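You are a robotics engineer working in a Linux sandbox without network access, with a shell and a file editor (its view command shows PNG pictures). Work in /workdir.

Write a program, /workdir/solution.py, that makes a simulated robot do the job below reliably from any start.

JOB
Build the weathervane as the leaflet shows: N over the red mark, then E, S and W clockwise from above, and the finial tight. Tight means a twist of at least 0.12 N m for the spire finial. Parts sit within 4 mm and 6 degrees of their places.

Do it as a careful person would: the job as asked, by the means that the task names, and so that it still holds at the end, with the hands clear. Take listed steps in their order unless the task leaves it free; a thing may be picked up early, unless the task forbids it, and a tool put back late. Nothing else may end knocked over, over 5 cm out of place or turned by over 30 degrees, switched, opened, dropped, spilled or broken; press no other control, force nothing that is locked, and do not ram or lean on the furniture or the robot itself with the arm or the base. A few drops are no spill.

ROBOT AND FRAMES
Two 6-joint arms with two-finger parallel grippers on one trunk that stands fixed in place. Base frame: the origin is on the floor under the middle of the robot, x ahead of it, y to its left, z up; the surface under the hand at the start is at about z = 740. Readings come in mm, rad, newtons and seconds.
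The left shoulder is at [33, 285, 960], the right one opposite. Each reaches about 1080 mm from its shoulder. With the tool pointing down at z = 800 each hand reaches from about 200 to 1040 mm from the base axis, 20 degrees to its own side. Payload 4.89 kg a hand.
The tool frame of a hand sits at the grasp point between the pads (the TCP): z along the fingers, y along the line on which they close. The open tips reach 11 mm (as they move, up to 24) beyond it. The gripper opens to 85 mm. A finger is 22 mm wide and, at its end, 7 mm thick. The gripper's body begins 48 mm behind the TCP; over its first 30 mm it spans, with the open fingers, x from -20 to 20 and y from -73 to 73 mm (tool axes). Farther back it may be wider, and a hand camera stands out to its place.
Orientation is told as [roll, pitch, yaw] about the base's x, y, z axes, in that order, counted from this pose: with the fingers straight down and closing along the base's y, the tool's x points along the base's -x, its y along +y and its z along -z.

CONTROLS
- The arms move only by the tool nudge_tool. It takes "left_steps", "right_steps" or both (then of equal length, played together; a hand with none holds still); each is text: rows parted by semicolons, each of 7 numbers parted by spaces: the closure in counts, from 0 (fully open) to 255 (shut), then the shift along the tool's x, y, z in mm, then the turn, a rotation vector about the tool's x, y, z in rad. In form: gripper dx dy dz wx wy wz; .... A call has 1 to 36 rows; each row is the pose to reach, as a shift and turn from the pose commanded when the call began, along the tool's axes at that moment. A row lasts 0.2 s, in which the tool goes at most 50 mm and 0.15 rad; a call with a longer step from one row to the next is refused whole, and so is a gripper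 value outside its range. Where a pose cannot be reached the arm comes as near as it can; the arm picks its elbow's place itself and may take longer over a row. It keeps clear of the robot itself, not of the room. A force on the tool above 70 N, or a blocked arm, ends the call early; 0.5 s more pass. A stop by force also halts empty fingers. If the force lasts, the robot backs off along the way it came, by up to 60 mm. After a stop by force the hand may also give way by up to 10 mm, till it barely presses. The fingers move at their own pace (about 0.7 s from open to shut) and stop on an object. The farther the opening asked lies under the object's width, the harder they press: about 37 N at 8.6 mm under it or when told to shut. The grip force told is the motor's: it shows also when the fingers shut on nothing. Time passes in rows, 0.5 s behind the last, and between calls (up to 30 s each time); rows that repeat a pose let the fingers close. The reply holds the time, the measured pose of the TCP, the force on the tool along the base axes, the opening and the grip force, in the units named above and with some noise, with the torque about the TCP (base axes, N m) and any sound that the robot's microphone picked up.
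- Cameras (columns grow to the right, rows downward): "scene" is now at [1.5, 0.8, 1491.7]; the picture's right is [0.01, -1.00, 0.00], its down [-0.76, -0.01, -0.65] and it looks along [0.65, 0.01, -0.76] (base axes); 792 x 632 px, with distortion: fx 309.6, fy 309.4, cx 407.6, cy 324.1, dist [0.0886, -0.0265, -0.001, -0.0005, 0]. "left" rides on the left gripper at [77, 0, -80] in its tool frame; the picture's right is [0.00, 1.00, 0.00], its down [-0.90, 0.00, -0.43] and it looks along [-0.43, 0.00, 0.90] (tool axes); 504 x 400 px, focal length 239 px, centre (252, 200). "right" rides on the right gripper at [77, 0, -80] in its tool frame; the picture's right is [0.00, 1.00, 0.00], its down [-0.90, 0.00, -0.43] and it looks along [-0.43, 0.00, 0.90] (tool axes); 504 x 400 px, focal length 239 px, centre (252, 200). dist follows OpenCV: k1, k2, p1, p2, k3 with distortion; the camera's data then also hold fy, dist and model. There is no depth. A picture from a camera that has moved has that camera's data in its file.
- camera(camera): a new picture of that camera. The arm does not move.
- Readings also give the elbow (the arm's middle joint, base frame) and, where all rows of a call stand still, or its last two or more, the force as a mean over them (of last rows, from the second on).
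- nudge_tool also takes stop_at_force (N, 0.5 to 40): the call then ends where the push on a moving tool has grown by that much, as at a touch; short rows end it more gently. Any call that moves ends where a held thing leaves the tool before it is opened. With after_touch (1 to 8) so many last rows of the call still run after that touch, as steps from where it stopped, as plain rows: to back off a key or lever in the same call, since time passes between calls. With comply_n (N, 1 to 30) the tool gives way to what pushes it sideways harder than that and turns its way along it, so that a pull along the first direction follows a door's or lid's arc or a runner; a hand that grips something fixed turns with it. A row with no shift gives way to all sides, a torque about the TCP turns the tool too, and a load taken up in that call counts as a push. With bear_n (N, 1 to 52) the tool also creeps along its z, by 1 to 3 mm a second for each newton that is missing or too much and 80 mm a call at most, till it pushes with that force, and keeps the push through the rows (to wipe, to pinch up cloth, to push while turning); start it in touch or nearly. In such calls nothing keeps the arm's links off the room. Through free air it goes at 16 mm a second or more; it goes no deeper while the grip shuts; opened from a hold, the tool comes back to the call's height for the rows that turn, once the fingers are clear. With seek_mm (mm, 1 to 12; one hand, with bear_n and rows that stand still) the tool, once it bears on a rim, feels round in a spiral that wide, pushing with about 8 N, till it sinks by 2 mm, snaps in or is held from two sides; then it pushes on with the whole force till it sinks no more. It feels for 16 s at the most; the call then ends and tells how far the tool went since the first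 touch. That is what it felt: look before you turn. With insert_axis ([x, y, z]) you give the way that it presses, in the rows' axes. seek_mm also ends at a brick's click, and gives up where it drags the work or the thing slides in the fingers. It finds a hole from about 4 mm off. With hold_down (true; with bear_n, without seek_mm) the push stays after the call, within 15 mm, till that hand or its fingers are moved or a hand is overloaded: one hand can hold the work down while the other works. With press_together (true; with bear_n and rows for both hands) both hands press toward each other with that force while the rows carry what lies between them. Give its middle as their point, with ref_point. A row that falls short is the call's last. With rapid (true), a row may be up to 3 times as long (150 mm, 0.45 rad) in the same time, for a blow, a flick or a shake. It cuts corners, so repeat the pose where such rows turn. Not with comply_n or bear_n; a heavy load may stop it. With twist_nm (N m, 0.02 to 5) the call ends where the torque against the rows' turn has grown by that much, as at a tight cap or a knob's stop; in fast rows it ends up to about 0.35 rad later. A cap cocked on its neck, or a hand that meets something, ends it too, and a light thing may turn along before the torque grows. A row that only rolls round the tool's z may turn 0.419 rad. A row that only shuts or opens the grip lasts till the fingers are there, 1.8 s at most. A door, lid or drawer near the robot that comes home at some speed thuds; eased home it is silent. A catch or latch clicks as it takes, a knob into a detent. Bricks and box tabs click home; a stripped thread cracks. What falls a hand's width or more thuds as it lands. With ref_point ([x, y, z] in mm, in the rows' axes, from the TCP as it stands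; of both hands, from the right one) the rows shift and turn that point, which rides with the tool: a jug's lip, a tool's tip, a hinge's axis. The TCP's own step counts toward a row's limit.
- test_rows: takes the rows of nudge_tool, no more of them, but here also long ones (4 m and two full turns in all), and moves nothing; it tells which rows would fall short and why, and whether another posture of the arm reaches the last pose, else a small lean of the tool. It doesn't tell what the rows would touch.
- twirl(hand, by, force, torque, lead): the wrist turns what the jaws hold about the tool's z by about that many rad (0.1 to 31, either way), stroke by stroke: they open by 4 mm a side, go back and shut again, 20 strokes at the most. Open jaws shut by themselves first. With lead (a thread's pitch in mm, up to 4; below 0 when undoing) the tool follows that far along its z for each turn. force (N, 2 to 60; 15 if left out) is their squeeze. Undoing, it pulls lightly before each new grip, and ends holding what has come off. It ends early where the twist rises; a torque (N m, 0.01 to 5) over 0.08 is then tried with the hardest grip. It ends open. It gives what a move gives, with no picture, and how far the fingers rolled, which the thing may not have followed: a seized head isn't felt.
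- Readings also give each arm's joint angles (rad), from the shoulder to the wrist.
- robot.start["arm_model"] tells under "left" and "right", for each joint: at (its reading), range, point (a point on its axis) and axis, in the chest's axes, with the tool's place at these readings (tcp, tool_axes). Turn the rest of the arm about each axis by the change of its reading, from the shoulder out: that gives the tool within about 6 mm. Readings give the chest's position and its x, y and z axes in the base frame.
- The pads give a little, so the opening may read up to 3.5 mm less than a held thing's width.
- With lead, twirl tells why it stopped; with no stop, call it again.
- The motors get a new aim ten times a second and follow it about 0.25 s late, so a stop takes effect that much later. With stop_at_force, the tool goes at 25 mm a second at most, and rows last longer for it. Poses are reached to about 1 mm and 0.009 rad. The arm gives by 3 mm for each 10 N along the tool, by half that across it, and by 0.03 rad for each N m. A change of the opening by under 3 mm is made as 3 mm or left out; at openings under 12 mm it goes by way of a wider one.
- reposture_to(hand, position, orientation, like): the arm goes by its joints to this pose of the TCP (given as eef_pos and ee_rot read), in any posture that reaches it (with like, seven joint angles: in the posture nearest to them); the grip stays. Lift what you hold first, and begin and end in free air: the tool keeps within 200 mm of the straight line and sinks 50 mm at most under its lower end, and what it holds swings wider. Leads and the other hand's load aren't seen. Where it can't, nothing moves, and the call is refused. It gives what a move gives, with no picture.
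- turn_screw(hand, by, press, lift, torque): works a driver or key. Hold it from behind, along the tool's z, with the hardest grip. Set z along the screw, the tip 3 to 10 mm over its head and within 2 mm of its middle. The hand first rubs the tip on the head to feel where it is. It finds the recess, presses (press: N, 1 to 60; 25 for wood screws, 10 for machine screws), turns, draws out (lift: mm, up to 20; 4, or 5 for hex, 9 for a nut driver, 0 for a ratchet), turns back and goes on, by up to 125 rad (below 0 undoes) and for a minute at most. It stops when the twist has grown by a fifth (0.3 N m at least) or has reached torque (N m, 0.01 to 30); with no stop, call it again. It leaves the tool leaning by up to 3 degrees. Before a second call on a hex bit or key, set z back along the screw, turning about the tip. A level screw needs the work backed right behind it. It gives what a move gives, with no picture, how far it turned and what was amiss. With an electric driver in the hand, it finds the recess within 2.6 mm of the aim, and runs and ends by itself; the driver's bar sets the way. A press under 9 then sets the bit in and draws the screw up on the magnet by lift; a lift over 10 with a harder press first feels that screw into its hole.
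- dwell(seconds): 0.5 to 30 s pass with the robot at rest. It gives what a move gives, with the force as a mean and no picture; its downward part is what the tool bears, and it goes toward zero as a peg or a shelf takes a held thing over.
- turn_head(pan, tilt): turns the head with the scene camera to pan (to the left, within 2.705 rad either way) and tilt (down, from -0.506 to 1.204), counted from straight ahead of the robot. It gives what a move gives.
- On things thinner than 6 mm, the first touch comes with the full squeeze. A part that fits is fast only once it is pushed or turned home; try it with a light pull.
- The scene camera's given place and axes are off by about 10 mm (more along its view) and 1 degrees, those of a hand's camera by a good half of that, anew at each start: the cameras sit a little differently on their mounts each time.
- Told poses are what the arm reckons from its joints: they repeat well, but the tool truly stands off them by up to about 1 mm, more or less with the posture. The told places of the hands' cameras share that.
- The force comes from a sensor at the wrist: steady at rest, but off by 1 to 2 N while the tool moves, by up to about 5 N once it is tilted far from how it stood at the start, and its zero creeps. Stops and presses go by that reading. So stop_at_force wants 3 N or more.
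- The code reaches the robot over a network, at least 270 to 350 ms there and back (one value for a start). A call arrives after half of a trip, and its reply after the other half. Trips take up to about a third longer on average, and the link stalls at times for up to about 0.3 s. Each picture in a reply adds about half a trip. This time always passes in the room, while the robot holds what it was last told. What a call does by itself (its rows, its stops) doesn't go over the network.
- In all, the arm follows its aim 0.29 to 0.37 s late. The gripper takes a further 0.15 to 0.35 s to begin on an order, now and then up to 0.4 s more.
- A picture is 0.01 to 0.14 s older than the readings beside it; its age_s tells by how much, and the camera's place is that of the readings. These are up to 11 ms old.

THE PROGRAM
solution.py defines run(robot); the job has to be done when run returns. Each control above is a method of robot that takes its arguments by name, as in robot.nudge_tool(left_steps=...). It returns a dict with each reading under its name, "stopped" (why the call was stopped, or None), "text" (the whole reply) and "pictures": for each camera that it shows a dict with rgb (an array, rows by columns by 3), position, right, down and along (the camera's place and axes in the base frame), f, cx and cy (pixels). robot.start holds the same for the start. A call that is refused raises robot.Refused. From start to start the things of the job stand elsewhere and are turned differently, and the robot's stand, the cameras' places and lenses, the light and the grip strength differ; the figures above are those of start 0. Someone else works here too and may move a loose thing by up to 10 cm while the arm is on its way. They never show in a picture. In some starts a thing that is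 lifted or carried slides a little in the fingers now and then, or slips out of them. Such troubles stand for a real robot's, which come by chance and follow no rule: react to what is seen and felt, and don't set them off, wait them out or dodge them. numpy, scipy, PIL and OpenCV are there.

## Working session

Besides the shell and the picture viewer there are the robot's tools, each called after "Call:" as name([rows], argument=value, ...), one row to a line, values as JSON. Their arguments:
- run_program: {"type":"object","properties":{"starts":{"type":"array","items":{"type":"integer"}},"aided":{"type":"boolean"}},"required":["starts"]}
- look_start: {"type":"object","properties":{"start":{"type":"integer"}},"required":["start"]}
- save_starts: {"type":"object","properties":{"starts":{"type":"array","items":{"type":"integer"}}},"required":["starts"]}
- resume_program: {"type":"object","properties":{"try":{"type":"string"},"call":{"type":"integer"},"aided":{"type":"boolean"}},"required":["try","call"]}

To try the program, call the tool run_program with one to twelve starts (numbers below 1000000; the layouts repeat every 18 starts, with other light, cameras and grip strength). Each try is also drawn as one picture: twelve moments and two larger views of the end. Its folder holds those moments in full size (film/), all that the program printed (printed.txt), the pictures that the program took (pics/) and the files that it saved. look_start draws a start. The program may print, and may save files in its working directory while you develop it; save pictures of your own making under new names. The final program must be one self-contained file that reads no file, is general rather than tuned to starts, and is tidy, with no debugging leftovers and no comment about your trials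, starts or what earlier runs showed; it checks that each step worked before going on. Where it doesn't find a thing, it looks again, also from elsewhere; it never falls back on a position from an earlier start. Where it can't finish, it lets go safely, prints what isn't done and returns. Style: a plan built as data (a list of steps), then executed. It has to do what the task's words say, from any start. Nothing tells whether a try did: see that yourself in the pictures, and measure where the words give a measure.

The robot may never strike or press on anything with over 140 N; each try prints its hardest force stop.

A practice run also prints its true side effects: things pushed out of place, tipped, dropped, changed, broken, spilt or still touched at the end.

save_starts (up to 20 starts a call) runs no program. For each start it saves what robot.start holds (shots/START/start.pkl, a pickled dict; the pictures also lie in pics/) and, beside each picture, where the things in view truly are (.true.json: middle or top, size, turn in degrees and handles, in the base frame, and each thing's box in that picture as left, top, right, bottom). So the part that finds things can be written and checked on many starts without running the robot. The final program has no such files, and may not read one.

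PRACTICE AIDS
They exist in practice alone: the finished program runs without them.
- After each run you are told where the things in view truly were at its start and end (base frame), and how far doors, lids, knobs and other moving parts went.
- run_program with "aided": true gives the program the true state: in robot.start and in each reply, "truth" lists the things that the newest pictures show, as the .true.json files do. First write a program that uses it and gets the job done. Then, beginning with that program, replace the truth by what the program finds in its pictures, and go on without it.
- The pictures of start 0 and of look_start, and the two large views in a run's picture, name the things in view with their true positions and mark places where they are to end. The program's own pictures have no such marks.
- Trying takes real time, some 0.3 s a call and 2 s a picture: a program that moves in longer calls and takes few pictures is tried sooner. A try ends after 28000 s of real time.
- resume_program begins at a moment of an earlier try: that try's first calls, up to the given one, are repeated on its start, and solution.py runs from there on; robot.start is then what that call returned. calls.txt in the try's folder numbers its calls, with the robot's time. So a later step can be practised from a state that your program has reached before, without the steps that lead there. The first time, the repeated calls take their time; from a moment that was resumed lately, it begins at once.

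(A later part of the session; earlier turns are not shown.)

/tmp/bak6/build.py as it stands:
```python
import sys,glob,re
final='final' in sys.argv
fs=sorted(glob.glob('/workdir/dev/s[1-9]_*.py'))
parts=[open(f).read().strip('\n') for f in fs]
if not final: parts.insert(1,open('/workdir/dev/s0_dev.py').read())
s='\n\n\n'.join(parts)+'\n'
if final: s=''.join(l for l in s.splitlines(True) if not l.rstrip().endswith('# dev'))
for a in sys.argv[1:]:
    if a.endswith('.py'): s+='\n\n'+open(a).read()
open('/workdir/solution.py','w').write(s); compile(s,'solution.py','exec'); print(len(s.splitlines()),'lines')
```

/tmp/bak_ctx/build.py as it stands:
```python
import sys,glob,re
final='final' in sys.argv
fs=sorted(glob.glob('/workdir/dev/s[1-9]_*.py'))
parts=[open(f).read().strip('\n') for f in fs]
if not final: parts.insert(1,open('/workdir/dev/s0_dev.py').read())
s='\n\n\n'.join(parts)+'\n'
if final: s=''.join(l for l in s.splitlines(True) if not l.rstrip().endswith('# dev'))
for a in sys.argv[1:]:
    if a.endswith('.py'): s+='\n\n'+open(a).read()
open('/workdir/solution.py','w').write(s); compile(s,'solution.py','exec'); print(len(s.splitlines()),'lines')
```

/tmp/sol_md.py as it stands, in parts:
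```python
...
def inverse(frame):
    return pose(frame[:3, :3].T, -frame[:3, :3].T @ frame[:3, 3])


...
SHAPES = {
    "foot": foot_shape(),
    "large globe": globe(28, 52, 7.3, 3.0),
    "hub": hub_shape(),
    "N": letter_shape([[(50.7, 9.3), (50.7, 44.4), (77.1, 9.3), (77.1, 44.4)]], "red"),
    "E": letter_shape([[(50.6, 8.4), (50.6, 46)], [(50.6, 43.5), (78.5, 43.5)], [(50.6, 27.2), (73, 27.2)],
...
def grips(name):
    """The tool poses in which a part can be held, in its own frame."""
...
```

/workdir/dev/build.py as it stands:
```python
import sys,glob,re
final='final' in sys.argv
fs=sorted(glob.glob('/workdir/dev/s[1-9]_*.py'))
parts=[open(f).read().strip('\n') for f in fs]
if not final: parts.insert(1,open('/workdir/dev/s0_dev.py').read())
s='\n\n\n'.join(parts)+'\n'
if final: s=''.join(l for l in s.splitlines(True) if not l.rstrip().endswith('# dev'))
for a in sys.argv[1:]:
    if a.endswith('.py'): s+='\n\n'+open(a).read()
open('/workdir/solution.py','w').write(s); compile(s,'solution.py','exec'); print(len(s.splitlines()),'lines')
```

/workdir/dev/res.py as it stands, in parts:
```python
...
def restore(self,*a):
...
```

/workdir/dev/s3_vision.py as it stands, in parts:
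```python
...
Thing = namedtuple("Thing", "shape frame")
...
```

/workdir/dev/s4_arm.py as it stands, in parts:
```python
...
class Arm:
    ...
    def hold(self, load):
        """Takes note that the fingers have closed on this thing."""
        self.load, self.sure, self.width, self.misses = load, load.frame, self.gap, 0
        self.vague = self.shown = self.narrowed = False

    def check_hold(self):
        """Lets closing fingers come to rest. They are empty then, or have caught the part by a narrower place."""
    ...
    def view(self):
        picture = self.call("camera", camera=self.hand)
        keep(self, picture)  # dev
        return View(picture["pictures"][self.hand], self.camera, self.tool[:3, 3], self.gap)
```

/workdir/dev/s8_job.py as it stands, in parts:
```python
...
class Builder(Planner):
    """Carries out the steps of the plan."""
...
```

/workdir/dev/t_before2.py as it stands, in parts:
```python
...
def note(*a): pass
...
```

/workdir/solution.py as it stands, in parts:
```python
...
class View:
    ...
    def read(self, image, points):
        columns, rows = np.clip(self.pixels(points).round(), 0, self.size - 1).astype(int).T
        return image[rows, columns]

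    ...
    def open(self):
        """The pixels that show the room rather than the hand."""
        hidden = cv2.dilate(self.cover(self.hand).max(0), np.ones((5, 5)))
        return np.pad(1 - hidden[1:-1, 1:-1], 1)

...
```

```bash
cd /workdir/dev; sed -n 355,385p ../runs/053_start213/calls.txt | cut -c1-150; sed -n 198,225p ../runs/053_start213/log.txt | cut -c1-200; python res.py 053_start213 363
```

```text
355 792.0 s nudge_tool
356 795.6 s nudge_tool
357 795.9 s camera
358 800.0 s nudge_tool
359 800.4 s camera
360 805.3 s nudge_tool
361 808.7 s nudge_tool
362 812.5 s nudge_tool
363 812.9 s camera
364 818.0 s nudge_tool
365 818.4 s camera
366 827.8 s nudge_tool
367 832.8 s nudge_tool
368 833.1 s camera
369 834.7 s dwell
370 838.0 s nudge_tool
371 839.5 s nudge_tool
372 841.0 s nudge_tool
373 843.9 s nudge_tool
374 847.1 s nudge_tool
375 847.4 s camera
376 850.3 s nudge_tool
377 850.6 s camera
378 853.3 s nudge_tool
379 853.7 s camera
380 857.2 s nudge_tool
381 859.2 s nudge_tool
382 859.6 s camera
383 862.5 s nudge_tool
384 862.8 s camera
385 865.4 s nudge_tool
[90] gap 22.80 [ 0.3  0.5  0.4 -0.   0.1 -0.1] [ 1.1  1.1 -0.7]
[90] right LOST 14.80 [645.4 -43.1 813.3] None
[90] TROUBLE the part left the fingers
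[96] check 0.85 foot@[654.9  97.8 740. ]
[96] check 0.56 leaflet@[1032.7 -133.   740.2]
[96] check 0.81 globe board@[760.6 333.9 740.3]
[96] check 0.62 letter board@[ 721.3 -276.3  740. ]
[96] find ['finial'] [0.1] []
[99] find ['finial'] [0.1] []
[102] no way right [880. -80. 990.]
[106] no way left [880.  80. 990.]
[107] find ['finial'] [0.1] []
[107] TROUBLE the finial was not found
[113] check 0.85 foot@[655.1  97.8 740. ]
[113] check 0.56 leaflet@[1033.1 -132.1  740.2]
[113] check 0.83 globe board@[760.9 333.8 740.4]
[113] check 0.60 letter board@[ 721.5 -276.2  740. ]
[113] find ['finial'] [0.2] []
[116] find ['finial'] [0.2] []
[119] no way right [880. -80. 990.]
[123] no way left [880.  80. 990.]
[124] find ['finial'] [0.3] []
[124] TROUBLE the finial was not found
[130] check 0.85 foot@[655.1  98.  740.1]
[130] check 0.56 leaflet@[1033.1 -133.   740.2]
[130] check 0.83 globe board@[760.8 334.  740.3]
[130] check 0.60 letter board@[ 721.8 -275.7  740. ]
[130] find ['finial'] [0.1] []
2220 lines
/workdir/runs/053_start213 shot 88 ['large globe', 'hub', 'N', 'E', 'S', 'W', 'small globe', 'ring', 'arrow']
```

```bash
cd /workdir/dev; cat > /tmp/x213.py <<'EOF'
def restore2(self,*a):
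    restore(self)
    arm=self.active=self.arms[1]
    arm.closure=255
    arm.hold(Thing(SHAPES['finial'],inverse(grips('finial')[1].tool)))
    arm.width=22.8
    arm.check_hold()
    note('state',arm.width,arm.narrowed,list(self.bench.frames))
    self.view(arm)
Builder.survey=restore2
EOF
python res.py 053_start213 375 /tmp/x213.py
```

```text
2232 lines
/workdir/runs/053_start213 shot 91 ['large globe', 'hub', 'N', 'E', 'S', 'W', 'small globe', 'ring', 'arrow']
```

Call:
resume_program(try="053_start213", call=373)

```text
start 213: the program ran to its end; ended at 1129 s after 55 calls; force stops 0; side effects: none; picture: runs/054_start213/film.png
truly, at the start (base frame, mm): weathervane foot middle [655.0, 97.0, 850.0], turned 180.0 degrees; large globe middle [518.0, 42.0, 766.0], turned -14.0 degrees; compass hub middle [590.0, 350.0, 753.0], turned -118.0 degrees; small globe middle [751.0, -47.0, 758.0], turned -142.0 degrees; nylon bearing ring middle [772.0, 339.0, 774.0], turned -102.0 degrees; wind arrow middle [857.0, 331.0, 793.0], turned -102.0 degrees; north arm middle [775.0, -361.0, 789.0], turned -106.0 degrees; east arm middle [665.0, -199.0, 789.0], turned -106.0 degrees; south arm middle [631.0, -320.0, 789.0], turned -106.0 degrees; west arm middle [809.0, -242.0, 789.0], turned -106.0 degrees; spire finial middle [647.0, -41.0, 762.0], turned 56.0 degrees; globe board middle [760.0, 334.0, 766.0], turned -102.0 degrees; letter board middle [721.0, -276.0, 758.0], turned -106.0 degrees
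truly, at the end (base frame, mm): weathervane foot middle [655.0, 97.0, 850.0], turned 180.0 degrees; large globe middle [655.0, 97.0, 816.0], turned -21.0 degrees; compass hub middle [655.0, 97.0, 855.0], turned -90.0 degrees; small globe middle [655.0, 97.0, 886.0], turned -137.0 degrees; nylon bearing ring middle [655.0, 97.0, 910.0], turned -116.0 degrees; wind arrow middle [660.0, 97.0, 937.0], turned 180.0 degrees; north arm middle [586.0, 98.0, 876.0], turned 180.0 degrees; east arm middle [655.0, 166.0, 876.0], turned 90.0 degrees; south arm middle [724.0, 97.0, 876.0], turned 0.0 degrees; west arm middle [654.0, 27.0, 876.0], turned -90.0 degrees; spire finial middle [655.0, 97.0, 972.0], turned 34.0 degrees
The weathervane is built and its finial is tight.
```

```bash
cd /workdir/dev; cut -c1-200 ../runs/054_start213/log.txt
```

```text
[-1] hold 14.80
[-1] state 14.80 True ['foot', 'leaflet', 'globe board', 'letter board', 'large globe', 'hub', 'N', 'E', 'S', 'W', 'small globe', 'ring', 'arrow']
[0] load 1 0.11 [ 0.1  0.   2.5 -0.   0.2 -0. ]
[0]   slid 0.69 [ -0.2  -0.   18.4  -0.  -17.3  -0. ]
[0]   held finial@[648.4 -35.7 767.8]
[2] load 2 0.73 [ 0.4  0.  -1.1 -0.   2.6 -0. ]
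[2]   shown finial@[544.  -55.5 955.6]
[2] put STOPOVER [ 480. -120.  740.] 0 0 [0. 0.]
[3] load 1 0.63 [-1.1 -0.  -1.  -0.   2.8 -0. ]
[3]   held finial@[487.3 -99.2 764. ]
[3] spare 441.37
[3] right stop row 10: the force  [-1.4  0.3 -5.1] [ 1.4  1.3 -0.3]
[3] lower True [1.  0.6 0.8] [0.6 0.4 2.8]
[5] update 2 0.81 [2.5 1.4] finial@[ 477.7 -120.2  740.9]
[5] move finial right 36.92 [-0.   0.  25.2] 23 slant 0
[6] before 0.92 [0.6 0.3]
[6] final [0.  0.6] finial@[ 477.7 -120.3  740. ]
[6] gap 22.80 [-0.3  0.1  0.3  0.   0.1 -0. ] [ 0.4  0.3 -0.7]
[6] weight finial [-0.2 -0.6  0.9]
[7] load 1 0.90 [-0.1  0.2 -0.7  0.1  0.4  0. ]
[7]   held finial@[ 477.6 -120.1  786.9]
[7] put direct [0. 0.]
[8] load 1 0.89 [-0.1  0.2 -0.7  0.   0.   0. ]
[8]   held finial@[650.8 118.4 967.9]
[8] update 1 0.81 [0.7 0. ] foot@[655.3  97.2 740. ]
[8] spare 87.00
[8] right stop row 8: the force  [ 0.1  0.2 -9. ] [-0.3  1.3  0.6]
[8] lower True [-0.9  0.7  1.8] [-0.2  0.1  6.5]
[8] twirl 12 None 12.01 [654.8  97.1 979.8] [ 0.3  0.9 -1.2] 34.80
[8] twirl 12 None 12.01 [655.   96.7 977.8] [ 0.9  0.4 -0.2] 34.80
[8] twirl 12 None 12.01 [654.3  97.  976.2] [ 0.   0.8 -0.2] 34.40
[8] twirl 12 the twist at the wrist rose to the torque asked for 1.45 [654.4  97.  976.4] [ 0.5  1.3 -0.6] 34.40
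[8] twirl 12 the twist at the wrist rose to the torque asked for 0.02 [654.3  97.  976.4] [ 1.7  1.1 -0.3] 34.80
[8] twirl 1 None 0.99 [654.2  97.  976.2] [0.7 0.2 0.3] 34.00
[10] update 2 0.93 [0.2 1.4] finial@[655.2  97.1 950.4]
[12] update 2 0.85 [0.2 0. ] foot@[655.1  97.1 740. ]
[12] update 2 0.89 [0.5 1.5] N@[623.3  97.3 862.7]
[12] update 2 0.84 [0.7 1.6] E@[655.5 128.8 862.6]
[12] update 2 0.73 [0.9 2.1] S@[687.1  96.7 863. ]
[12] update 2 0.83 [1.1 2.2] W@[654.9  64.9 863.2]
```

View /workdir/runs/054_start213/film.png

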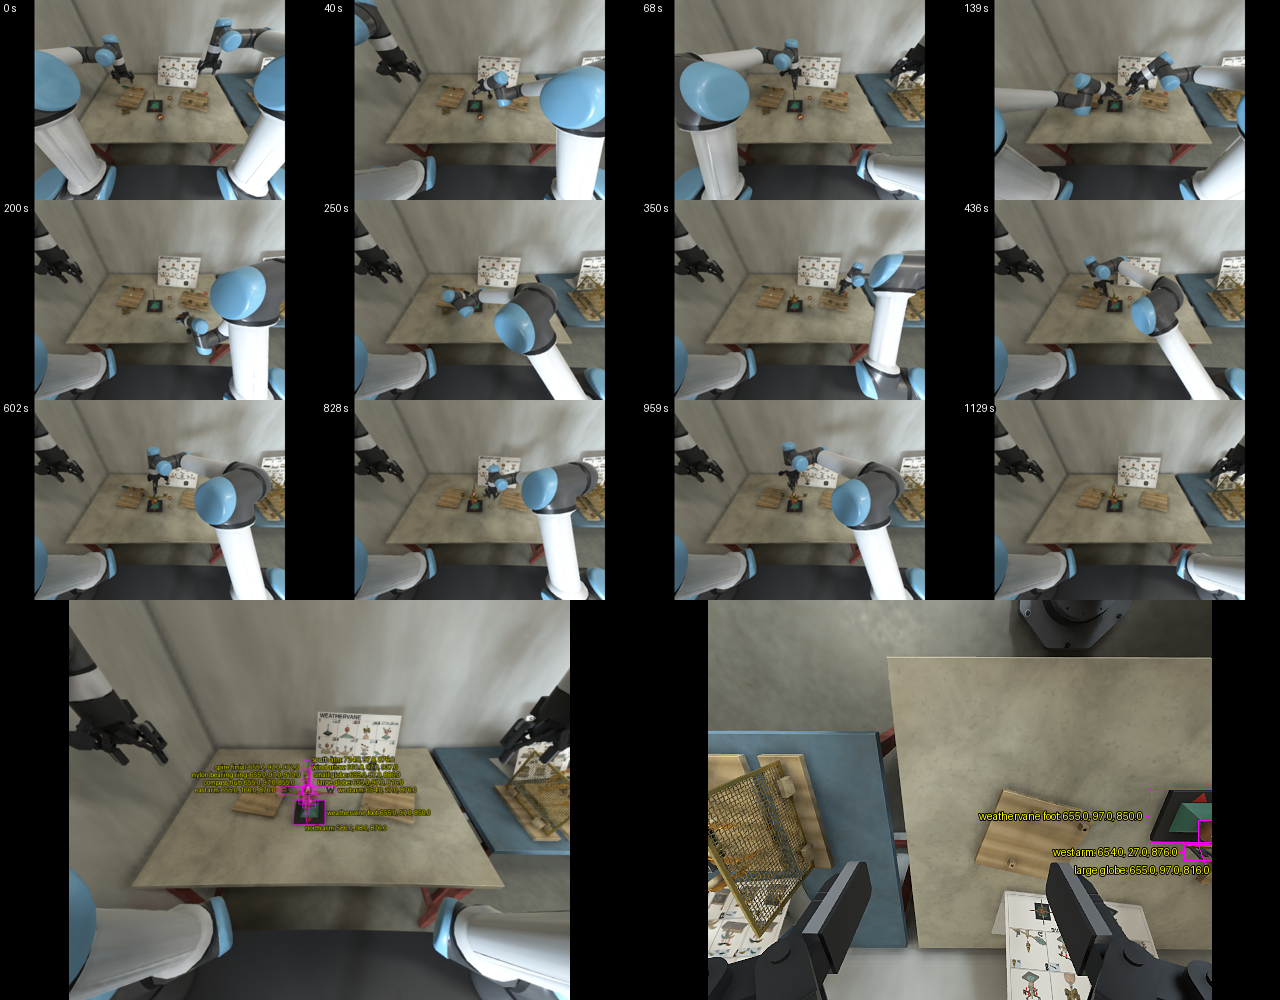

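```bash
cd /workdir/dev; python build.py; cat m2.sh; time ./m2.sh 14 2>&1 | tail -15; python build.py final; cp ../solution.py final_v7.py; mkdir -p bak12; cp s*.py bak12/; awk 'length>120' ../solution.py; grep -n "note(\|DEV\|keep(\|against(" ../solution.py; python -m pyflakes ../solution.py 2>&1 | head
```

```text
2200 lines
#!/bin/bash
# m2.sh L1 L2 ...: mock runs, two at a time
cd /workdir/dev; printf '%s\n' "$@" | OMP_NUM_THREADS=1 OPENBLAS_NUM_THREADS=1 xargs -P2 -I{} sh -c 'python mock.py {} $HOOK > /tmp/o{}.txt 2>&1'
for l in "$@"; do tail -n 4 /tmp/o$l.txt; done
The weathervane is built and its finial is tight.
14 calls 287 rows 1654 pics 95 85s off [0.1, 0.1, 0.2, 0.3, 0.2, 0.1, 0.0, 0.0, 0.2, 0.1]
2138 lines
python3.13: No module named pyflakes
real	1m25.881s
user	1m25.367s
sys	0m0.401s
```

Call:
run_program(starts=[215,216,217,218,219,220,221,222,223,224,225,226])

```text
start 215: the program ran to its end; ended at 996 s after 360 calls; force stops 0; side effects: none; picture: runs/055_start215/film.png
truly, at the start (base frame, mm): weathervane foot middle [846.0, 30.0, 850.0], turned 97.0 degrees; large globe middle [738.0, 336.0, 784.0], turned 118.0 degrees; compass hub middle [476.0, 77.0, 753.0], turned -162.0 degrees; small globe middle [649.0, 367.0, 758.0], turned 47.0 degrees; nylon bearing ring middle [776.0, 282.0, 774.0], turned -73.0 degrees; wind arrow middle [855.0, 316.0, 793.0], turned -73.0 degrees; north arm middle [681.0, -238.0, 789.0], turned -57.0 degrees; east arm middle [487.0, -215.0, 789.0], turned -57.0 degrees; south arm middle [555.0, -320.0, 789.0], turned -57.0 degrees; west arm middle [613.0, -134.0, 789.0], turned -57.0 degrees; spire finial middle [574.0, 37.0, 762.0], turned -92.0 degrees; weathervane leaflet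 middle [875.0, -367.0, 873.0], turned -87.0 degrees; letter board middle [581.0, -222.0, 758.0], turned -57.0 degrees; globe board middle [769.0, 272.0, 766.0], turned -73.0 degrees
truly, at the end (base frame, mm): weathervane foot middle [846.0, 30.0, 850.0], turned 97.0 degrees; large globe middle [846.0, 30.0, 816.0], turned 104.0 degrees; compass hub middle [846.0, 30.0, 855.0], turned -83.0 degrees; small globe middle [846.0, 30.0, 886.0], turned 87.0 degrees; nylon bearing ring middle [846.0, 30.0, 910.0], turned -97.0 degrees; wind arrow middle [847.0, 25.0, 937.0], turned 97.0 degrees; north arm middle [838.0, 99.0, 876.0], turned 97.0 degrees; east arm middle [914.0, 38.0, 876.0], turned 7.0 degrees; south arm middle [854.0, -39.0, 876.0], turned -83.0 degrees; west arm middle [776.0, 22.0, 876.0], turned -173.0 degrees; spire finial middle [846.0, 30.0, 972.0], turned -87.0 degrees
The weathervane is built and its finial is tight.

start 216: the program ran to its end; ended at 1167 s after 418 calls; force stops 0; side effects: none; picture: runs/055_start216/film.png
truly, at the start (base frame, mm): weathervane foot middle [608.0, -30.0, 850.0], turned -50.0 degrees; large globe middle [814.0, 239.0, 766.0], turned -83.0 degrees; compass hub middle [504.0, 379.0, 761.0], turned 37.0 degrees; small globe middle [457.0, 152.0, 776.0], turned 139.0 degrees; nylon bearing ring middle [578.0, 242.0, 774.0], turned -95.0 degrees; wind arrow middle [663.0, 245.0, 793.0], turned -95.0 degrees; north arm middle [569.0, -443.0, 789.0], turned -108.0 degrees; east arm middle [465.0, -277.0, 789.0], turned -108.0 degrees; south arm middle [426.0, -397.0, 789.0], turned -108.0 degrees; west arm middle [607.0, -325.0, 789.0], turned -108.0 degrees; spire finial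 middle [744.0, -50.0, 762.0], turned -118.0 degrees; globe board middle [567.0, 235.0, 766.0], turned -95.0 degrees; letter board middle [518.0, -356.0, 758.0], turned -108.0 degrees; weathervane leaflet middle [797.0, -422.0, 873.0], turned -90.0 degrees
truly, at the end (base frame, mm): weathervane foot middle [608.0, -30.0, 850.0], turned -50.0 degrees; large globe middle [608.0, -29.0, 816.0], turned -165.0 degrees; compass hub middle [608.0, -30.0, 855.0], turned -140.0 degrees; small globe middle [608.0, -30.0, 886.0], turned 107.0 degrees; nylon bearing ring middle [608.0, -30.0, 910.0], turned -103.0 degrees; wind arrow middle [605.0, -26.0, 937.0], turned -49.0 degrees; north arm middle [653.0, -82.0, 876.0], turned -50.0 degrees; east arm middle [556.0, -74.0, 876.0], turned -140.0 degrees; south arm middle [563.0, 23.0, 876.0], turned 130.0 degrees; west arm middle [662.0, 16.0, 876.0], turned 40.0 degrees; spire finial middle [608.0, -30.0, 972.0], turned 71.0 degrees; letter board middle [519.0, -356.0, 758.0], turned -108.0 degrees
Fitting the finial: the finial is not where it was
The weathervane is built and its finial is tight.

start 217: the program ran to its end; ended at 1020 s after 367 calls; force stops 0; side effects: none; picture: runs/055_start217/film.png
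truly, at the start (base frame, mm): weathervane foot middle [557.0, -97.0, 850.0], turned 180.0 degrees; large globe middle [528.0, 195.0, 767.0], turned 35.0 degrees; compass hub middle [664.0, 364.0, 767.0], turned 81.0 degrees; small globe middle [636.0, 79.0, 758.0], turned 71.0 degrees; nylon bearing ring middle [698.0, 253.0, 774.0], turned -97.0 degrees; wind arrow middle [784.0, 252.0, 793.0], turned -97.0 degrees; north arm middle [708.0, -411.0, 789.0], turned -92.0 degrees; east arm middle [564.0, -280.0, 789.0], turned -92.0 degrees; south arm middle [558.0, -405.0, 789.0], turned -92.0 degrees; west arm middle [713.0, -288.0, 789.0], turned -92.0 degrees; spire finial middle [708.0, 43.0, 762.0], turned 33.0 degrees; letter board middle [636.0, -341.0, 758.0], turned -92.0 degrees; globe board middle [687.0, 246.0, 766.0], turned -97.0 degrees; weathervane leaflet middle [896.0, -252.0, 873.0], turned -88.0 degrees
truly, at the end (base frame, mm): weathervane foot middle [558.0, -97.0, 850.0], turned 180.0 degrees; large globe middle [558.0, -97.0, 816.0], turned 21.0 degrees; compass hub middle [557.0, -96.0, 855.0], turned -1.0 degrees; small globe middle [558.0, -97.0, 886.0], turned 51.0 degrees; nylon bearing ring middle [558.0, -97.0, 910.0], turned -160.0 degrees; wind arrow middle [563.0, -97.0, 937.0], turned 180.0 degrees; north arm middle [488.0, -95.0, 876.0], turned 179.0 degrees; east arm middle [559.0, -28.0, 876.0], turned 89.0 degrees; south arm middle [627.0, -98.0, 876.0], turned -1.0 degrees; west arm middle [556.0, -167.0, 876.0], turned -91.0 degrees; spire finial middle [558.0, -97.0, 972.0], turned 16.0 degrees
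The weathervane is built and its finial is tight.

start 218: the program ran to its end; ended at 1201 s after 446 calls; force stops 0; side effects: none; picture: runs/055_start218/film.png
truly, at the start (base frame, mm): weathervane foot middle [821.0, 35.0, 850.0], turned -152.0 degrees; large globe middle [524.0, 49.0, 766.0], turned -110.0 degrees; compass hub middle [837.0, 228.0, 762.0], turned -95.0 degrees; small globe middle [862.0, 326.0, 758.0], turned -102.0 degrees; nylon bearing ring middle [691.0, 291.0, 774.0], turned -95.0 degrees; wind arrow middle [777.0, 295.0, 793.0], turned -95.0 degrees; north arm middle [692.0, -345.0, 789.0], turned -73.0 degrees; east arm middle [512.0, -267.0, 789.0], turned -73.0 degrees; south arm middle [548.0, -388.0, 789.0], turned -73.0 degrees; west arm middle [656.0, -226.0, 789.0], turned -73.0 degrees; spire finial middle [632.0, -21.0, 762.0], turned 126.0 degrees; letter board middle [601.0, -302.0, 758.0], turned -73.0 degrees; globe board middle [680.0, 285.0, 766.0], turned -95.0 degrees; weathervane leaflet middle [938.0, -379.0, 873.0], turned -91.0 degrees
truly, at the end (base frame, mm): weathervane foot middle [821.0, 35.0, 850.0], turned -152.0 degrees; large globe middle [822.0, 35.0, 816.0], turned -122.0 degrees; compass hub middle [821.0, 35.0, 855.0], turned -151.0 degrees; small globe middle [821.0, 35.0, 886.0], turned -124.0 degrees; nylon bearing ring middle [821.0, 35.0, 910.0], turned -134.0 degrees; wind arrow middle [826.0, 37.0, 937.0], turned -152.0 degrees; north arm middle [761.0, 1.0, 876.0], turned -151.0 degrees; east arm middle [788.0, 95.0, 876.0], turned 119.0 degrees; south arm middle [882.0, 69.0, 876.0], turned 29.0 degrees; west arm middle [856.0, -27.0, 876.0], turned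 -61.0 degrees; spire finial middle [821.0, 35.0, 972.0], turned 141.0 degrees
Fitting the hub: the part left the fingers
Fitting the N: the part left the fingers
Fitting the E: the part left the fingers
The weathervane is built and its finial is tight.

start 219: the program ran to its end; ended at 993 s after 362 calls; force stops 0; side effects: none; picture: runs/055_start219/film.png
truly, at the start (base frame, mm): weathervane foot middle [835.0, 34.0, 850.0], turned -29.0 degrees; large globe middle [623.0, 202.0, 766.0], turned -61.0 degrees; compass hub middle [786.0, 405.0, 771.0], turned -73.0 degrees; small globe middle [976.0, 107.0, 758.0], turned 31.0 degrees; nylon bearing ring middle [896.0, 366.0, 774.0], turned -83.0 degrees; wind arrow middle [979.0, 387.0, 793.0], turned -83.0 degrees; north arm middle [883.0, -293.0, 789.0], turned -92.0 degrees; east arm middle [737.0, -162.0, 789.0], turned -92.0 degrees; south arm middle [733.0, -288.0, 789.0], turned -92.0 degrees; west arm middle [887.0, -170.0, 789.0], turned -92.0 degrees; spire finial middle [731.0, 210.0, 762.0], turned -107.0 degrees; letter board middle [810.0, -223.0, 758.0], turned -92.0 degrees
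truly, at the end (base frame, mm): weathervane foot middle [835.0, 34.0, 850.0], turned -29.0 degrees; large globe middle [836.0, 34.0, 816.0], turned -85.0 degrees; compass hub middle [835.0, 34.0, 855.0], turned -119.0 degrees; small globe middle [835.0, 33.0, 886.0], turned 123.0 degrees; nylon bearing ring middle [836.0, 33.0, 910.0], turned -102.0 degrees; wind arrow middle [831.0, 36.0, 937.0], turned -29.0 degrees; north arm middle [896.0, 0.0, 876.0], turned -29.0 degrees; east arm middle [802.0, -26.0, 876.0], turned -119.0 degrees; south arm middle [775.0, 67.0, 876.0], turned 151.0 degrees; west arm middle [869.0, 95.0, 876.0], turned 61.0 degrees; spire finial middle [835.0, 34.0, 972.0], turned -118.0 degrees
The weathervane is built and its finial is tight.

start 220: the program ran to its end; ended at 1108 s after 418 calls; force stops 0; side effects: none; picture: runs/055_start220/film.png
truly, at the start (base frame, mm): weathervane foot middle [587.0, 67.0, 850.0], turned -55.0 degrees; large globe middle [641.0, 254.0, 784.0], turned 118.0 degrees; compass hub middle [793.0, 126.0, 753.0], turned -159.0 degrees; small globe middle [864.0, 372.0, 758.0], turned 26.0 degrees; nylon bearing ring middle [720.0, 331.0, 774.0], turned -98.0 degrees; wind arrow middle [806.0, 330.0, 793.0], turned -98.0 degrees; north arm middle [655.0, -371.0, 789.0], turned -120.0 degrees; east arm middle [588.0, -187.0, 789.0], turned -120.0 degrees; south arm middle [525.0, -296.0, 789.0], turned -120.0 degrees; west arm middle [717.0, -264.0, 789.0], turned -120.0 degrees; spire finial middle [447.0, 142.0, 762.0], turned 118.0 degrees; globe board middle [709.0, 325.0, 766.0], turned -98.0 degrees; letter board middle [623.0, -275.0, 758.0], turned -120.0 degrees
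truly, at the end (base frame, mm): weathervane foot middle [587.0, 67.0, 850.0], turned -55.0 degrees; large globe middle [587.0, 67.0, 816.0], turned 99.0 degrees; compass hub middle [586.0, 67.0, 855.0], turned -145.0 degrees; small globe middle [587.0, 67.0, 886.0], turned -21.0 degrees; nylon bearing ring middle [587.0, 67.0, 910.0], turned -145.0 degrees; wind arrow middle [584.0, 71.0, 937.0], turned -55.0 degrees; north arm middle [626.0, 10.0, 876.0], turned -55.0 degrees; east arm middle [530.0, 28.0, 876.0], turned -145.0 degrees; south arm middle [547.0, 124.0, 876.0], turned 125.0 degrees; west arm middle [645.0, 107.0, 876.0], turned 35.0 degrees; spire finial middle [587.0, 67.0, 972.0], turned 137.0 degrees
Fitting the E: the part left the fingers
The weathervane is built and its finial is tight.

start 221: the program ran to its end; ended at 1055 s after 379 calls; force stops 0; side effects: none; picture: runs/055_start221/film.png
truly, at the start (base frame, mm): weathervane foot middle [469.0, 27.0, 850.0], turned 13.0 degrees; large globe middle [802.0, 355.0, 766.0], turned 96.0 degrees; compass hub middle [750.0, 62.0, 753.0], turned 136.0 degrees; small globe middle [640.0, 63.0, 758.0], turned -95.0 degrees; nylon bearing ring middle [605.0, 308.0, 774.0], turned -88.0 degrees; wind arrow middle [689.0, 322.0, 793.0], turned -88.0 degrees; north arm middle [636.0, -362.0, 789.0], turned -79.0 degrees; east arm middle [465.0, -267.0, 789.0], turned -79.0 degrees; south arm middle [489.0, -390.0, 789.0], turned -79.0 degrees; west arm middle [613.0, -240.0, 789.0], turned -79.0 degrees; spire finial middle [665.0, -14.0, 762.0], turned 160.0 degrees; letter board middle [550.0, -310.0, 758.0], turned -79.0 degrees; globe board middle [595.0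, 300.0, 766.0], turned -88.0 degrees; weathervane leaflet middle [900.0, -260.0, 873.0], turned -102.0 degrees
truly, at the end (base frame, mm): weathervane foot middle [469.0, 27.0, 850.0], turned 13.0 degrees; large globe middle [470.0, 27.0, 816.0], turned -35.0 degrees; compass hub middle [469.0, 27.0, 855.0], turned 103.0 degrees; small globe middle [469.0, 27.0, 886.0], turned -35.0 degrees; nylon bearing ring middle [469.0, 27.0, 910.0], turned -149.0 degrees; wind arrow middle [464.0, 26.0, 937.0], turned 14.0 degrees; north arm middle [537.0, 42.0, 876.0], turned 13.0 degrees; east arm middle [485.0, -40.0, 876.0], turned -77.0 degrees; south arm middle [402.0, 12.0, 876.0], turned -167.0 degrees; west arm middle [454.0, 96.0, 876.0], turned 103.0 degrees; spire finial middle [469.0, 27.0, 972.0], turned 164.0 degrees
The weathervane is built and its finial is tight.

start 222: the program ran to its end; ended at 996 s after 366 calls; force stops 0; side effects: none; picture: runs/055_start222/film.png
truly, at the start (base frame, mm): weathervane foot middle [829.0, -1.0, 850.0], turned -110.0 degrees; large globe middle [890.0, 277.0, 767.0], turned -123.0 degrees; compass hub middle [577.0, 34.0, 753.0], turned -128.0 degrees; small globe middle [749.0, 167.0, 776.0], turned -175.0 degrees; nylon bearing ring middle [722.0, 231.0, 774.0], turned -93.0 degrees; wind arrow middle [808.0, 237.0, 793.0], turned -93.0 degrees; north arm middle [735.0, -301.0, 789.0], turned -80.0 degrees; east arm middle [566.0, -203.0, 789.0], turned -80.0 degrees; south arm middle [587.0, -326.0, 789.0], turned -80.0 degrees; west arm middle [714.0, -179.0, 789.0], turned -80.0 degrees; spire finial middle [487.0, 82.0, 762.0], turned 12.0 degrees; globe board middle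 [712.0, 224.0, 766.0], turned -93.0 degrees; letter board middle [650.0, -247.0, 758.0], turned -80.0 degrees
truly, at the end (base frame, mm): weathervane foot middle [829.0, -2.0, 850.0], turned -110.0 degrees; large globe middle [829.0, -2.0, 816.0], turned -116.0 degrees; compass hub middle [829.0, -2.0, 855.0], turned -110.0 degrees; small globe middle [829.0, -2.0, 886.0], turned 105.0 degrees; nylon bearing ring middle [829.0, -2.0, 910.0], turned -110.0 degrees; wind arrow middle [831.0, 3.0, 937.0], turned -110.0 degrees; north arm middle [806.0, -67.0, 876.0], turned -110.0 degrees; east arm middle [765.0, 22.0, 876.0], turned 160.0 degrees; south arm middle [853.0, 63.0, 876.0], turned 70.0 degrees; west arm middle [896.0, -26.0, 876.0], turned -20.0 degrees; spire finial middle [829.0, -2.0, 972.0], turned 12.0 degrees
The weathervane is built and its finial is tight.

start 223: the program ran to its end; ended at 1033 s after 398 calls; force stops 0; side effects: none; picture: runs/055_start223/film.png
truly, at the start (base frame, mm): weathervane foot middle [846.0, -99.0, 850.0], turned 173.0 degrees; large globe middle [640.0, -103.0, 766.0], turned 54.0 degrees; compass hub middle [732.0, 88.0, 753.0], turned 129.0 degrees; small globe middle [956.0, 74.0, 758.0], turned 87.0 degrees; nylon bearing ring middle [887.0, 192.0, 774.0], turned -73.0 degrees; wind arrow middle [965.0, 228.0, 793.0], turned -73.0 degrees; north arm middle [764.0, -500.0, 789.0], turned -118.0 degrees; east arm middle [690.0, -318.0, 789.0], turned -118.0 degrees; south arm middle [631.0, -429.0, 789.0], turned -118.0 degrees; west arm middle [821.0, -390.0, 789.0], turned -118.0 degrees; spire finial middle [638.0, 130.0, 762.0], turned 101.0 degrees; letter board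 middle [729.0, -405.0, 758.0], turned -118.0 degrees; globe board middle [880.0, 182.0, 766.0], turned -73.0 degrees
truly, at the end (base frame, mm): weathervane foot middle [846.0, -99.0, 850.0], turned 173.0 degrees; large globe middle [846.0, -99.0, 816.0], turned 44.0 degrees; compass hub middle [847.0, -99.0, 855.0], turned 83.0 degrees; small globe middle [847.0, -99.0, 886.0], turned 113.0 degrees; nylon bearing ring middle [846.0, -99.0, 910.0], turned -76.0 degrees; wind arrow middle [851.0, -100.0, 937.0], turned 172.0 degrees; north arm middle [778.0, -90.0, 876.0], turned 173.0 degrees; east arm middle [855.0, -31.0, 876.0], turned 83.0 degrees; west arm middle [838.0, -169.0, 876.0], turned -97.0 degrees; spire finial middle [846.0, -99.0, 972.0], turned 81.0 degrees
The weathervane is built and its finial is tight.

start 224: the program ran to its end; ended at 1079 s after 403 calls; force stops 0; side effects: none; picture: runs/055_start224/film.png
truly, at the start (base frame, mm): weathervane foot middle [689.0, -16.0, 850.0], turned 85.0 degrees; large globe middle [478.0, -58.0, 766.0], turned -111.0 degrees; compass hub middle [670.0, 429.0, 765.0], turned 137.0 degrees; small globe middle [689.0, 183.0, 758.0], turned -51.0 degrees; nylon bearing ring middle [670.0, 317.0, 774.0], turned -97.0 degrees; wind arrow middle [755.0, 317.0, 793.0], turned -97.0 degrees; north arm middle [698.0, -360.0, 789.0], turned -88.0 degrees; east arm middle [545.0, -238.0, 789.0], turned -88.0 degrees; south arm middle [548.0, -364.0, 789.0], turned -88.0 degrees; west arm middle [695.0, -236.0, 789.0], turned -88.0 degrees; spire finial middle [537.0, 79.0, 762.0], turned -46.0 degrees; globe board middle [659.0, 311.0, 766.0], turned -97.0 degrees; letter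 board middle [621.0, -294.0, 758.0], turned -88.0 degrees; weathervane leaflet middle [894.0, -353.0, 873.0], turned -86.0 degrees
truly, at the end (base frame, mm): weathervane foot middle [689.0, -16.0, 850.0], turned 85.0 degrees; large globe middle [690.0, -16.0, 816.0], turned -131.0 degrees; compass hub middle [689.0, -16.0, 855.0], turned 85.0 degrees; small globe middle [689.0, -16.0, 886.0], turned 3.0 degrees; nylon bearing ring middle [689.0, -15.0, 910.0], turned -137.0 degrees; wind arrow middle [689.0, -21.0, 937.0], turned 85.0 degrees; north arm middle [695.0, 53.0, 876.0], turned 85.0 degrees; east arm middle [758.0, -22.0, 876.0], turned -5.0 degrees; south arm middle [683.0, -85.0, 876.0], turned -95.0 degrees; west arm middle [619.0, -10.0, 876.0], turned 175.0 degrees; spire finial middle [689.0, -16.0, 972.0], turned -40.0 degrees
The weathervane is built and its finial is tight.

start 225: the program ran to its end; ended at 1293 s after 456 calls; force stops 0; side effects: none; picture: runs/055_start225/film.png
truly, at the start (base frame, mm): weathervane foot middle [536.0, -70.0, 850.0], turned 172.0 degrees; large globe middle [619.0, 354.0, 784.0], turned 142.0 degrees; compass hub middle [553.0, 164.0, 753.0], turned -97.0 degrees; small globe middle [917.0, 248.0, 758.0], turned 100.0 degrees; nylon bearing ring middle [740.0, 275.0, 774.0], turned -90.0 degrees; wind arrow middle [825.0, 285.0, 793.0], turned -90.0 degrees; north arm middle [832.0, -327.0, 789.0], turned -92.0 degrees; east arm middle [685.0, -198.0, 789.0], turned -92.0 degrees; south arm middle [682.0, -323.0, 789.0], turned -92.0 degrees; west arm middle [835.0, -203.0, 789.0], turned -92.0 degrees; spire finial middle [612.0, -444.0, 762.0], turned 87.0 degrees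; globe board middle [730.0, 268.0, 766.0], turned -90.0 degrees; letter board middle [759.0, -258.0, 758.0], turned -92.0 degrees
truly, at the end (base frame, mm): weathervane foot middle [536.0, -70.0, 850.0], turned 172.0 degrees; large globe middle [536.0, -70.0, 816.0], turned 52.0 degrees; compass hub middle [536.0, -70.0, 855.0], turned -98.0 degrees; small globe middle [536.0, -70.0, 886.0], turned 39.0 degrees; nylon bearing ring middle [536.0, -70.0, 910.0], turned -103.0 degrees; wind arrow middle [541.0, -71.0, 937.0], turned 172.0 degrees; north arm middle [467.0, -60.0, 876.0], turned 172.0 degrees; east arm middle [545.0, -2.0, 876.0], turned 82.0 degrees; south arm middle [604.0, -80.0, 876.0], turned -8.0 degrees; west arm middle [526.0, -140.0, 876.0], turned -98.0 degrees; spire finial middle [536.0, -70.0, 972.0], turned 142.0 degrees
Fitting the large globe: the part left the fingers
Fitting the hub: the hub is not where it was
The weathervane is built and its finial is tight.

start 226: the program ran to its end; ended at 1048 s after 390 calls; force stops 0; side effects: none; picture: runs/055_start226/film.png
truly, at the start (base frame, mm): weathervane foot middle [754.0, 2.0, 850.0], turned 97.0 degrees; large globe middle [582.0, 68.0, 766.0], turned 174.0 degrees; compass hub middle [818.0, 185.0, 753.0], turned -106.0 degrees; small globe middle [492.0, -38.0, 758.0], turned -48.0 degrees; nylon bearing ring middle [659.0, 240.0, 774.0], turned -93.0 degrees; wind arrow middle [745.0, 246.0, 793.0], turned -93.0 degrees; north arm middle [609.0, -288.0, 789.0], turned -66.0 degrees; east arm middle [420.0, -235.0, 789.0], turned -66.0 degrees; south arm middle [472.0, -349.0, 789.0], turned -66.0 degrees; west arm middle [558.0,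 -175.0, 789.0], turned -66.0 degrees; spire finial middle [621.0, -57.0, 762.0], turned -34.0 degrees; globe board middle [649.0, 233.0, 766.0], turned -93.0 degrees; letter board middle [513.0, -257.0, 758.0], turned -66.0 degrees; weathervane leaflet middle [894.0, -313.0, 873.0], turned -94.0 degrees
truly, at the end (base frame, mm): weathervane foot middle [754.0, 2.0, 850.0], turned 97.0 degrees; large globe middle [754.0, 2.0, 816.0], turned 145.0 degrees; compass hub middle [754.0, 2.0, 855.0], turned -173.0 degrees; small globe middle [754.0, 2.0, 886.0], turned -19.0 degrees; nylon bearing ring middle [754.0, 2.0, 910.0], turned -96.0 degrees; wind arrow middle [754.0, -3.0, 937.0], turned 97.0 degrees; north arm middle [746.0, 71.0, 876.0], turned 97.0 degrees; east arm middle [822.0, 10.0, 876.0], turned 7.0 degrees; south arm middle [762.0, -67.0, 876.0], turned -83.0 degrees; west arm middle [684.0, -6.0, 876.0], turned -173.0 degrees; spire finial middle [754.0, 2.0, 972.0], turned -79.0 degrees
The weathervane is built and its finial is tight.
```

```bash
cd /workdir/runs/055_start223; ls pics | tail -4; python - <<'EOF'
import cv2,glob,os,numpy as np
ps=sorted(glob.glob('pics/*.png'),key=lambda p:int(os.path.basename(p).split('_')[0]))[-2:]
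cv2.imwrite('/tmp/a.png',np.hstack([cv2.resize(cv2.imread(p)[::-1,::-1][60:300,130:390],None,fx=3,fy=3,interpolation=cv2.INTER_CUBIC) for p in ps]))
EOF
tail -5 calls.txt; cmp /workdir/solution.py /workdir/dev/final_v7.py && echo same
```

```text
446_right.json
446_right.png
448_right.json
448_right.png
394 1024.9 s nudge_tool
395 1025.2 s camera
396 1028.4 s nudge_tool
397 1028.7 s camera
398 1032.7 s nudge_tool
same
```

View /tmp/a.png

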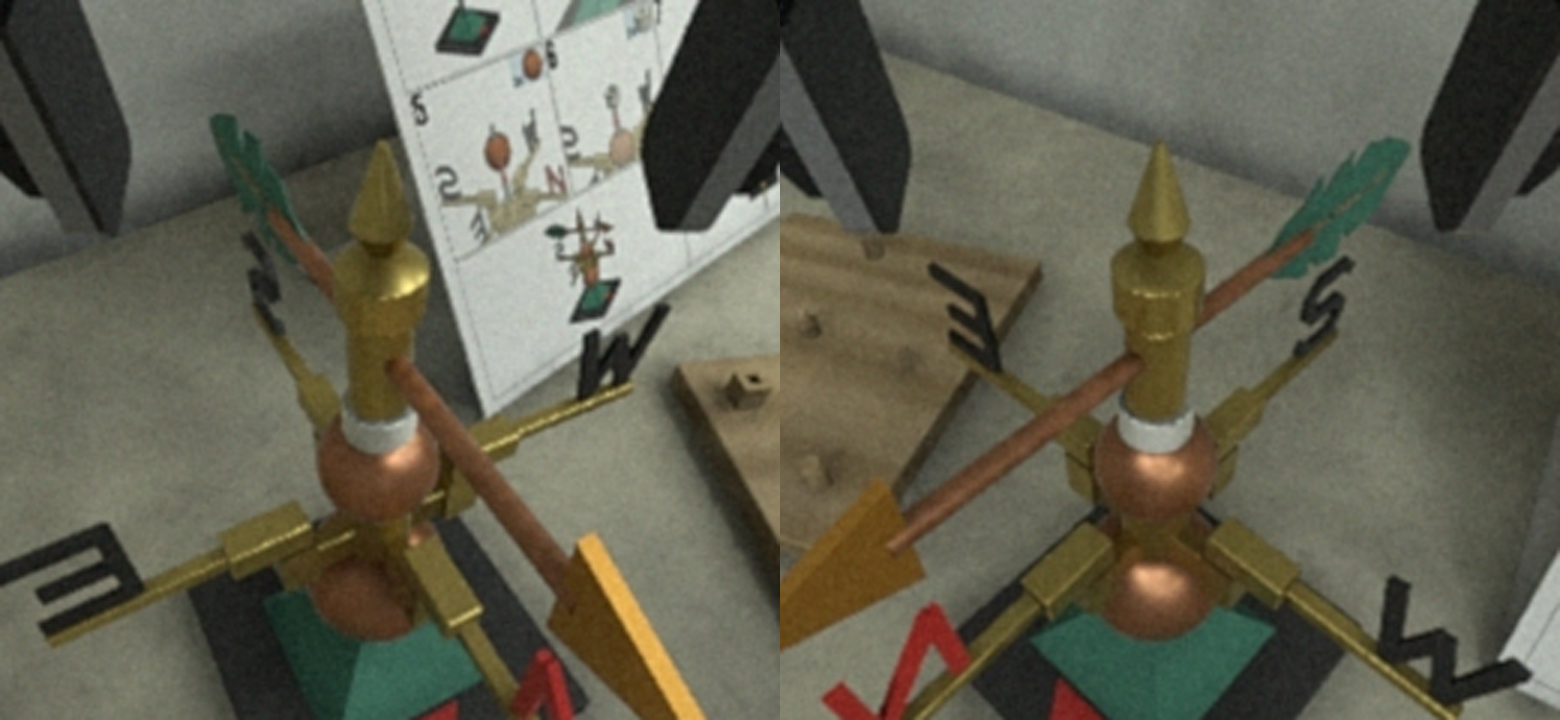

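```bash
cd /workdir; sed -n 1,40p solution.py; grep -n "#" solution.py | cut -c1-140; grep -n -i "open(\|pickle\|trial\|truth\|debug" solution.py; python - <<'EOF'
import ast,re,collections
s=open('/workdir/solution.py').read(); t=ast.parse(s)
names=collections.Counter(re.findall(r'[A-Za-z_]\w*',s))
defs=[n.name for n in ast.walk(t) if isinstance(n,(ast.FunctionDef,ast.ClassDef))]
defs+=[x.id for n in t.body if isinstance(n,ast.Assign) for y in n.targets for x in ast.walk(y) if isinstance(x,ast.Name)]
defs+=[a.asname or a.name for n in t.body if isinstance(n,(ast.Import,ast.ImportFrom)) for a in n.names]
print('unused',[d for d in defs if names[d]<2])
EOF
```

```text
"""Builds the weathervane in the leaflet's order.

Every thing on the table has a model made of convex solids. The hand cameras
are calibrated on the foot, the models are fitted to their pictures, and each
part is gripped, measured again in the fingers, lowered on to its seat by feel
and checked there. Lengths are in mm, angles in degrees unless named otherwise,
and poses are 4 x 4 matrices.
"""
from collections import Counter, namedtuple
from contextlib import suppress
from copy import copy
from functools import cached_property, lru_cache, reduce
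from itertools import chain, islice, product

import cv2
import numpy as np
from scipy.optimize import linear_sum_assignment
from scipy.spatial import ConvexHull, cKDTree
from scipy.spatial.transform import Rotation

TABLE = 740.0
UP = np.array([0.0, 0.0, 1.0])


class Trouble(Exception):
    """A step went otherwise than it should."""


# ---------------------------------------------------------------- geometry

def pose(rotation=None, position=(0, 0, 0)):
    result = np.eye(4)
    if rotation is not None:
        result[:3, :3] = rotation
    result[:3, 3] = position
    return result


def shift(x=0.0, y=0.0, z=0.0):
    return pose(None, (x, y, z))
29:# ---------------------------------------------------------------- geometry
101:# ---------------------------------------------------------------- shapes
341:# ---------------------------------------------------------------- pictures
534:# ---------------------------------------------------------------- fitting
706:# ---------------------------------------------------------------- arms
1020:# ---------------------------------------------------------------- the bench
1247:# ---------------------------------------------------------------- grips
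1376:# ---------------------------------------------------------------- looking round
1599:# ---------------------------------------------------------------- the plan
1804:# ---------------------------------------------------------------- the work
413:    def open(self):
unused ['run']
```

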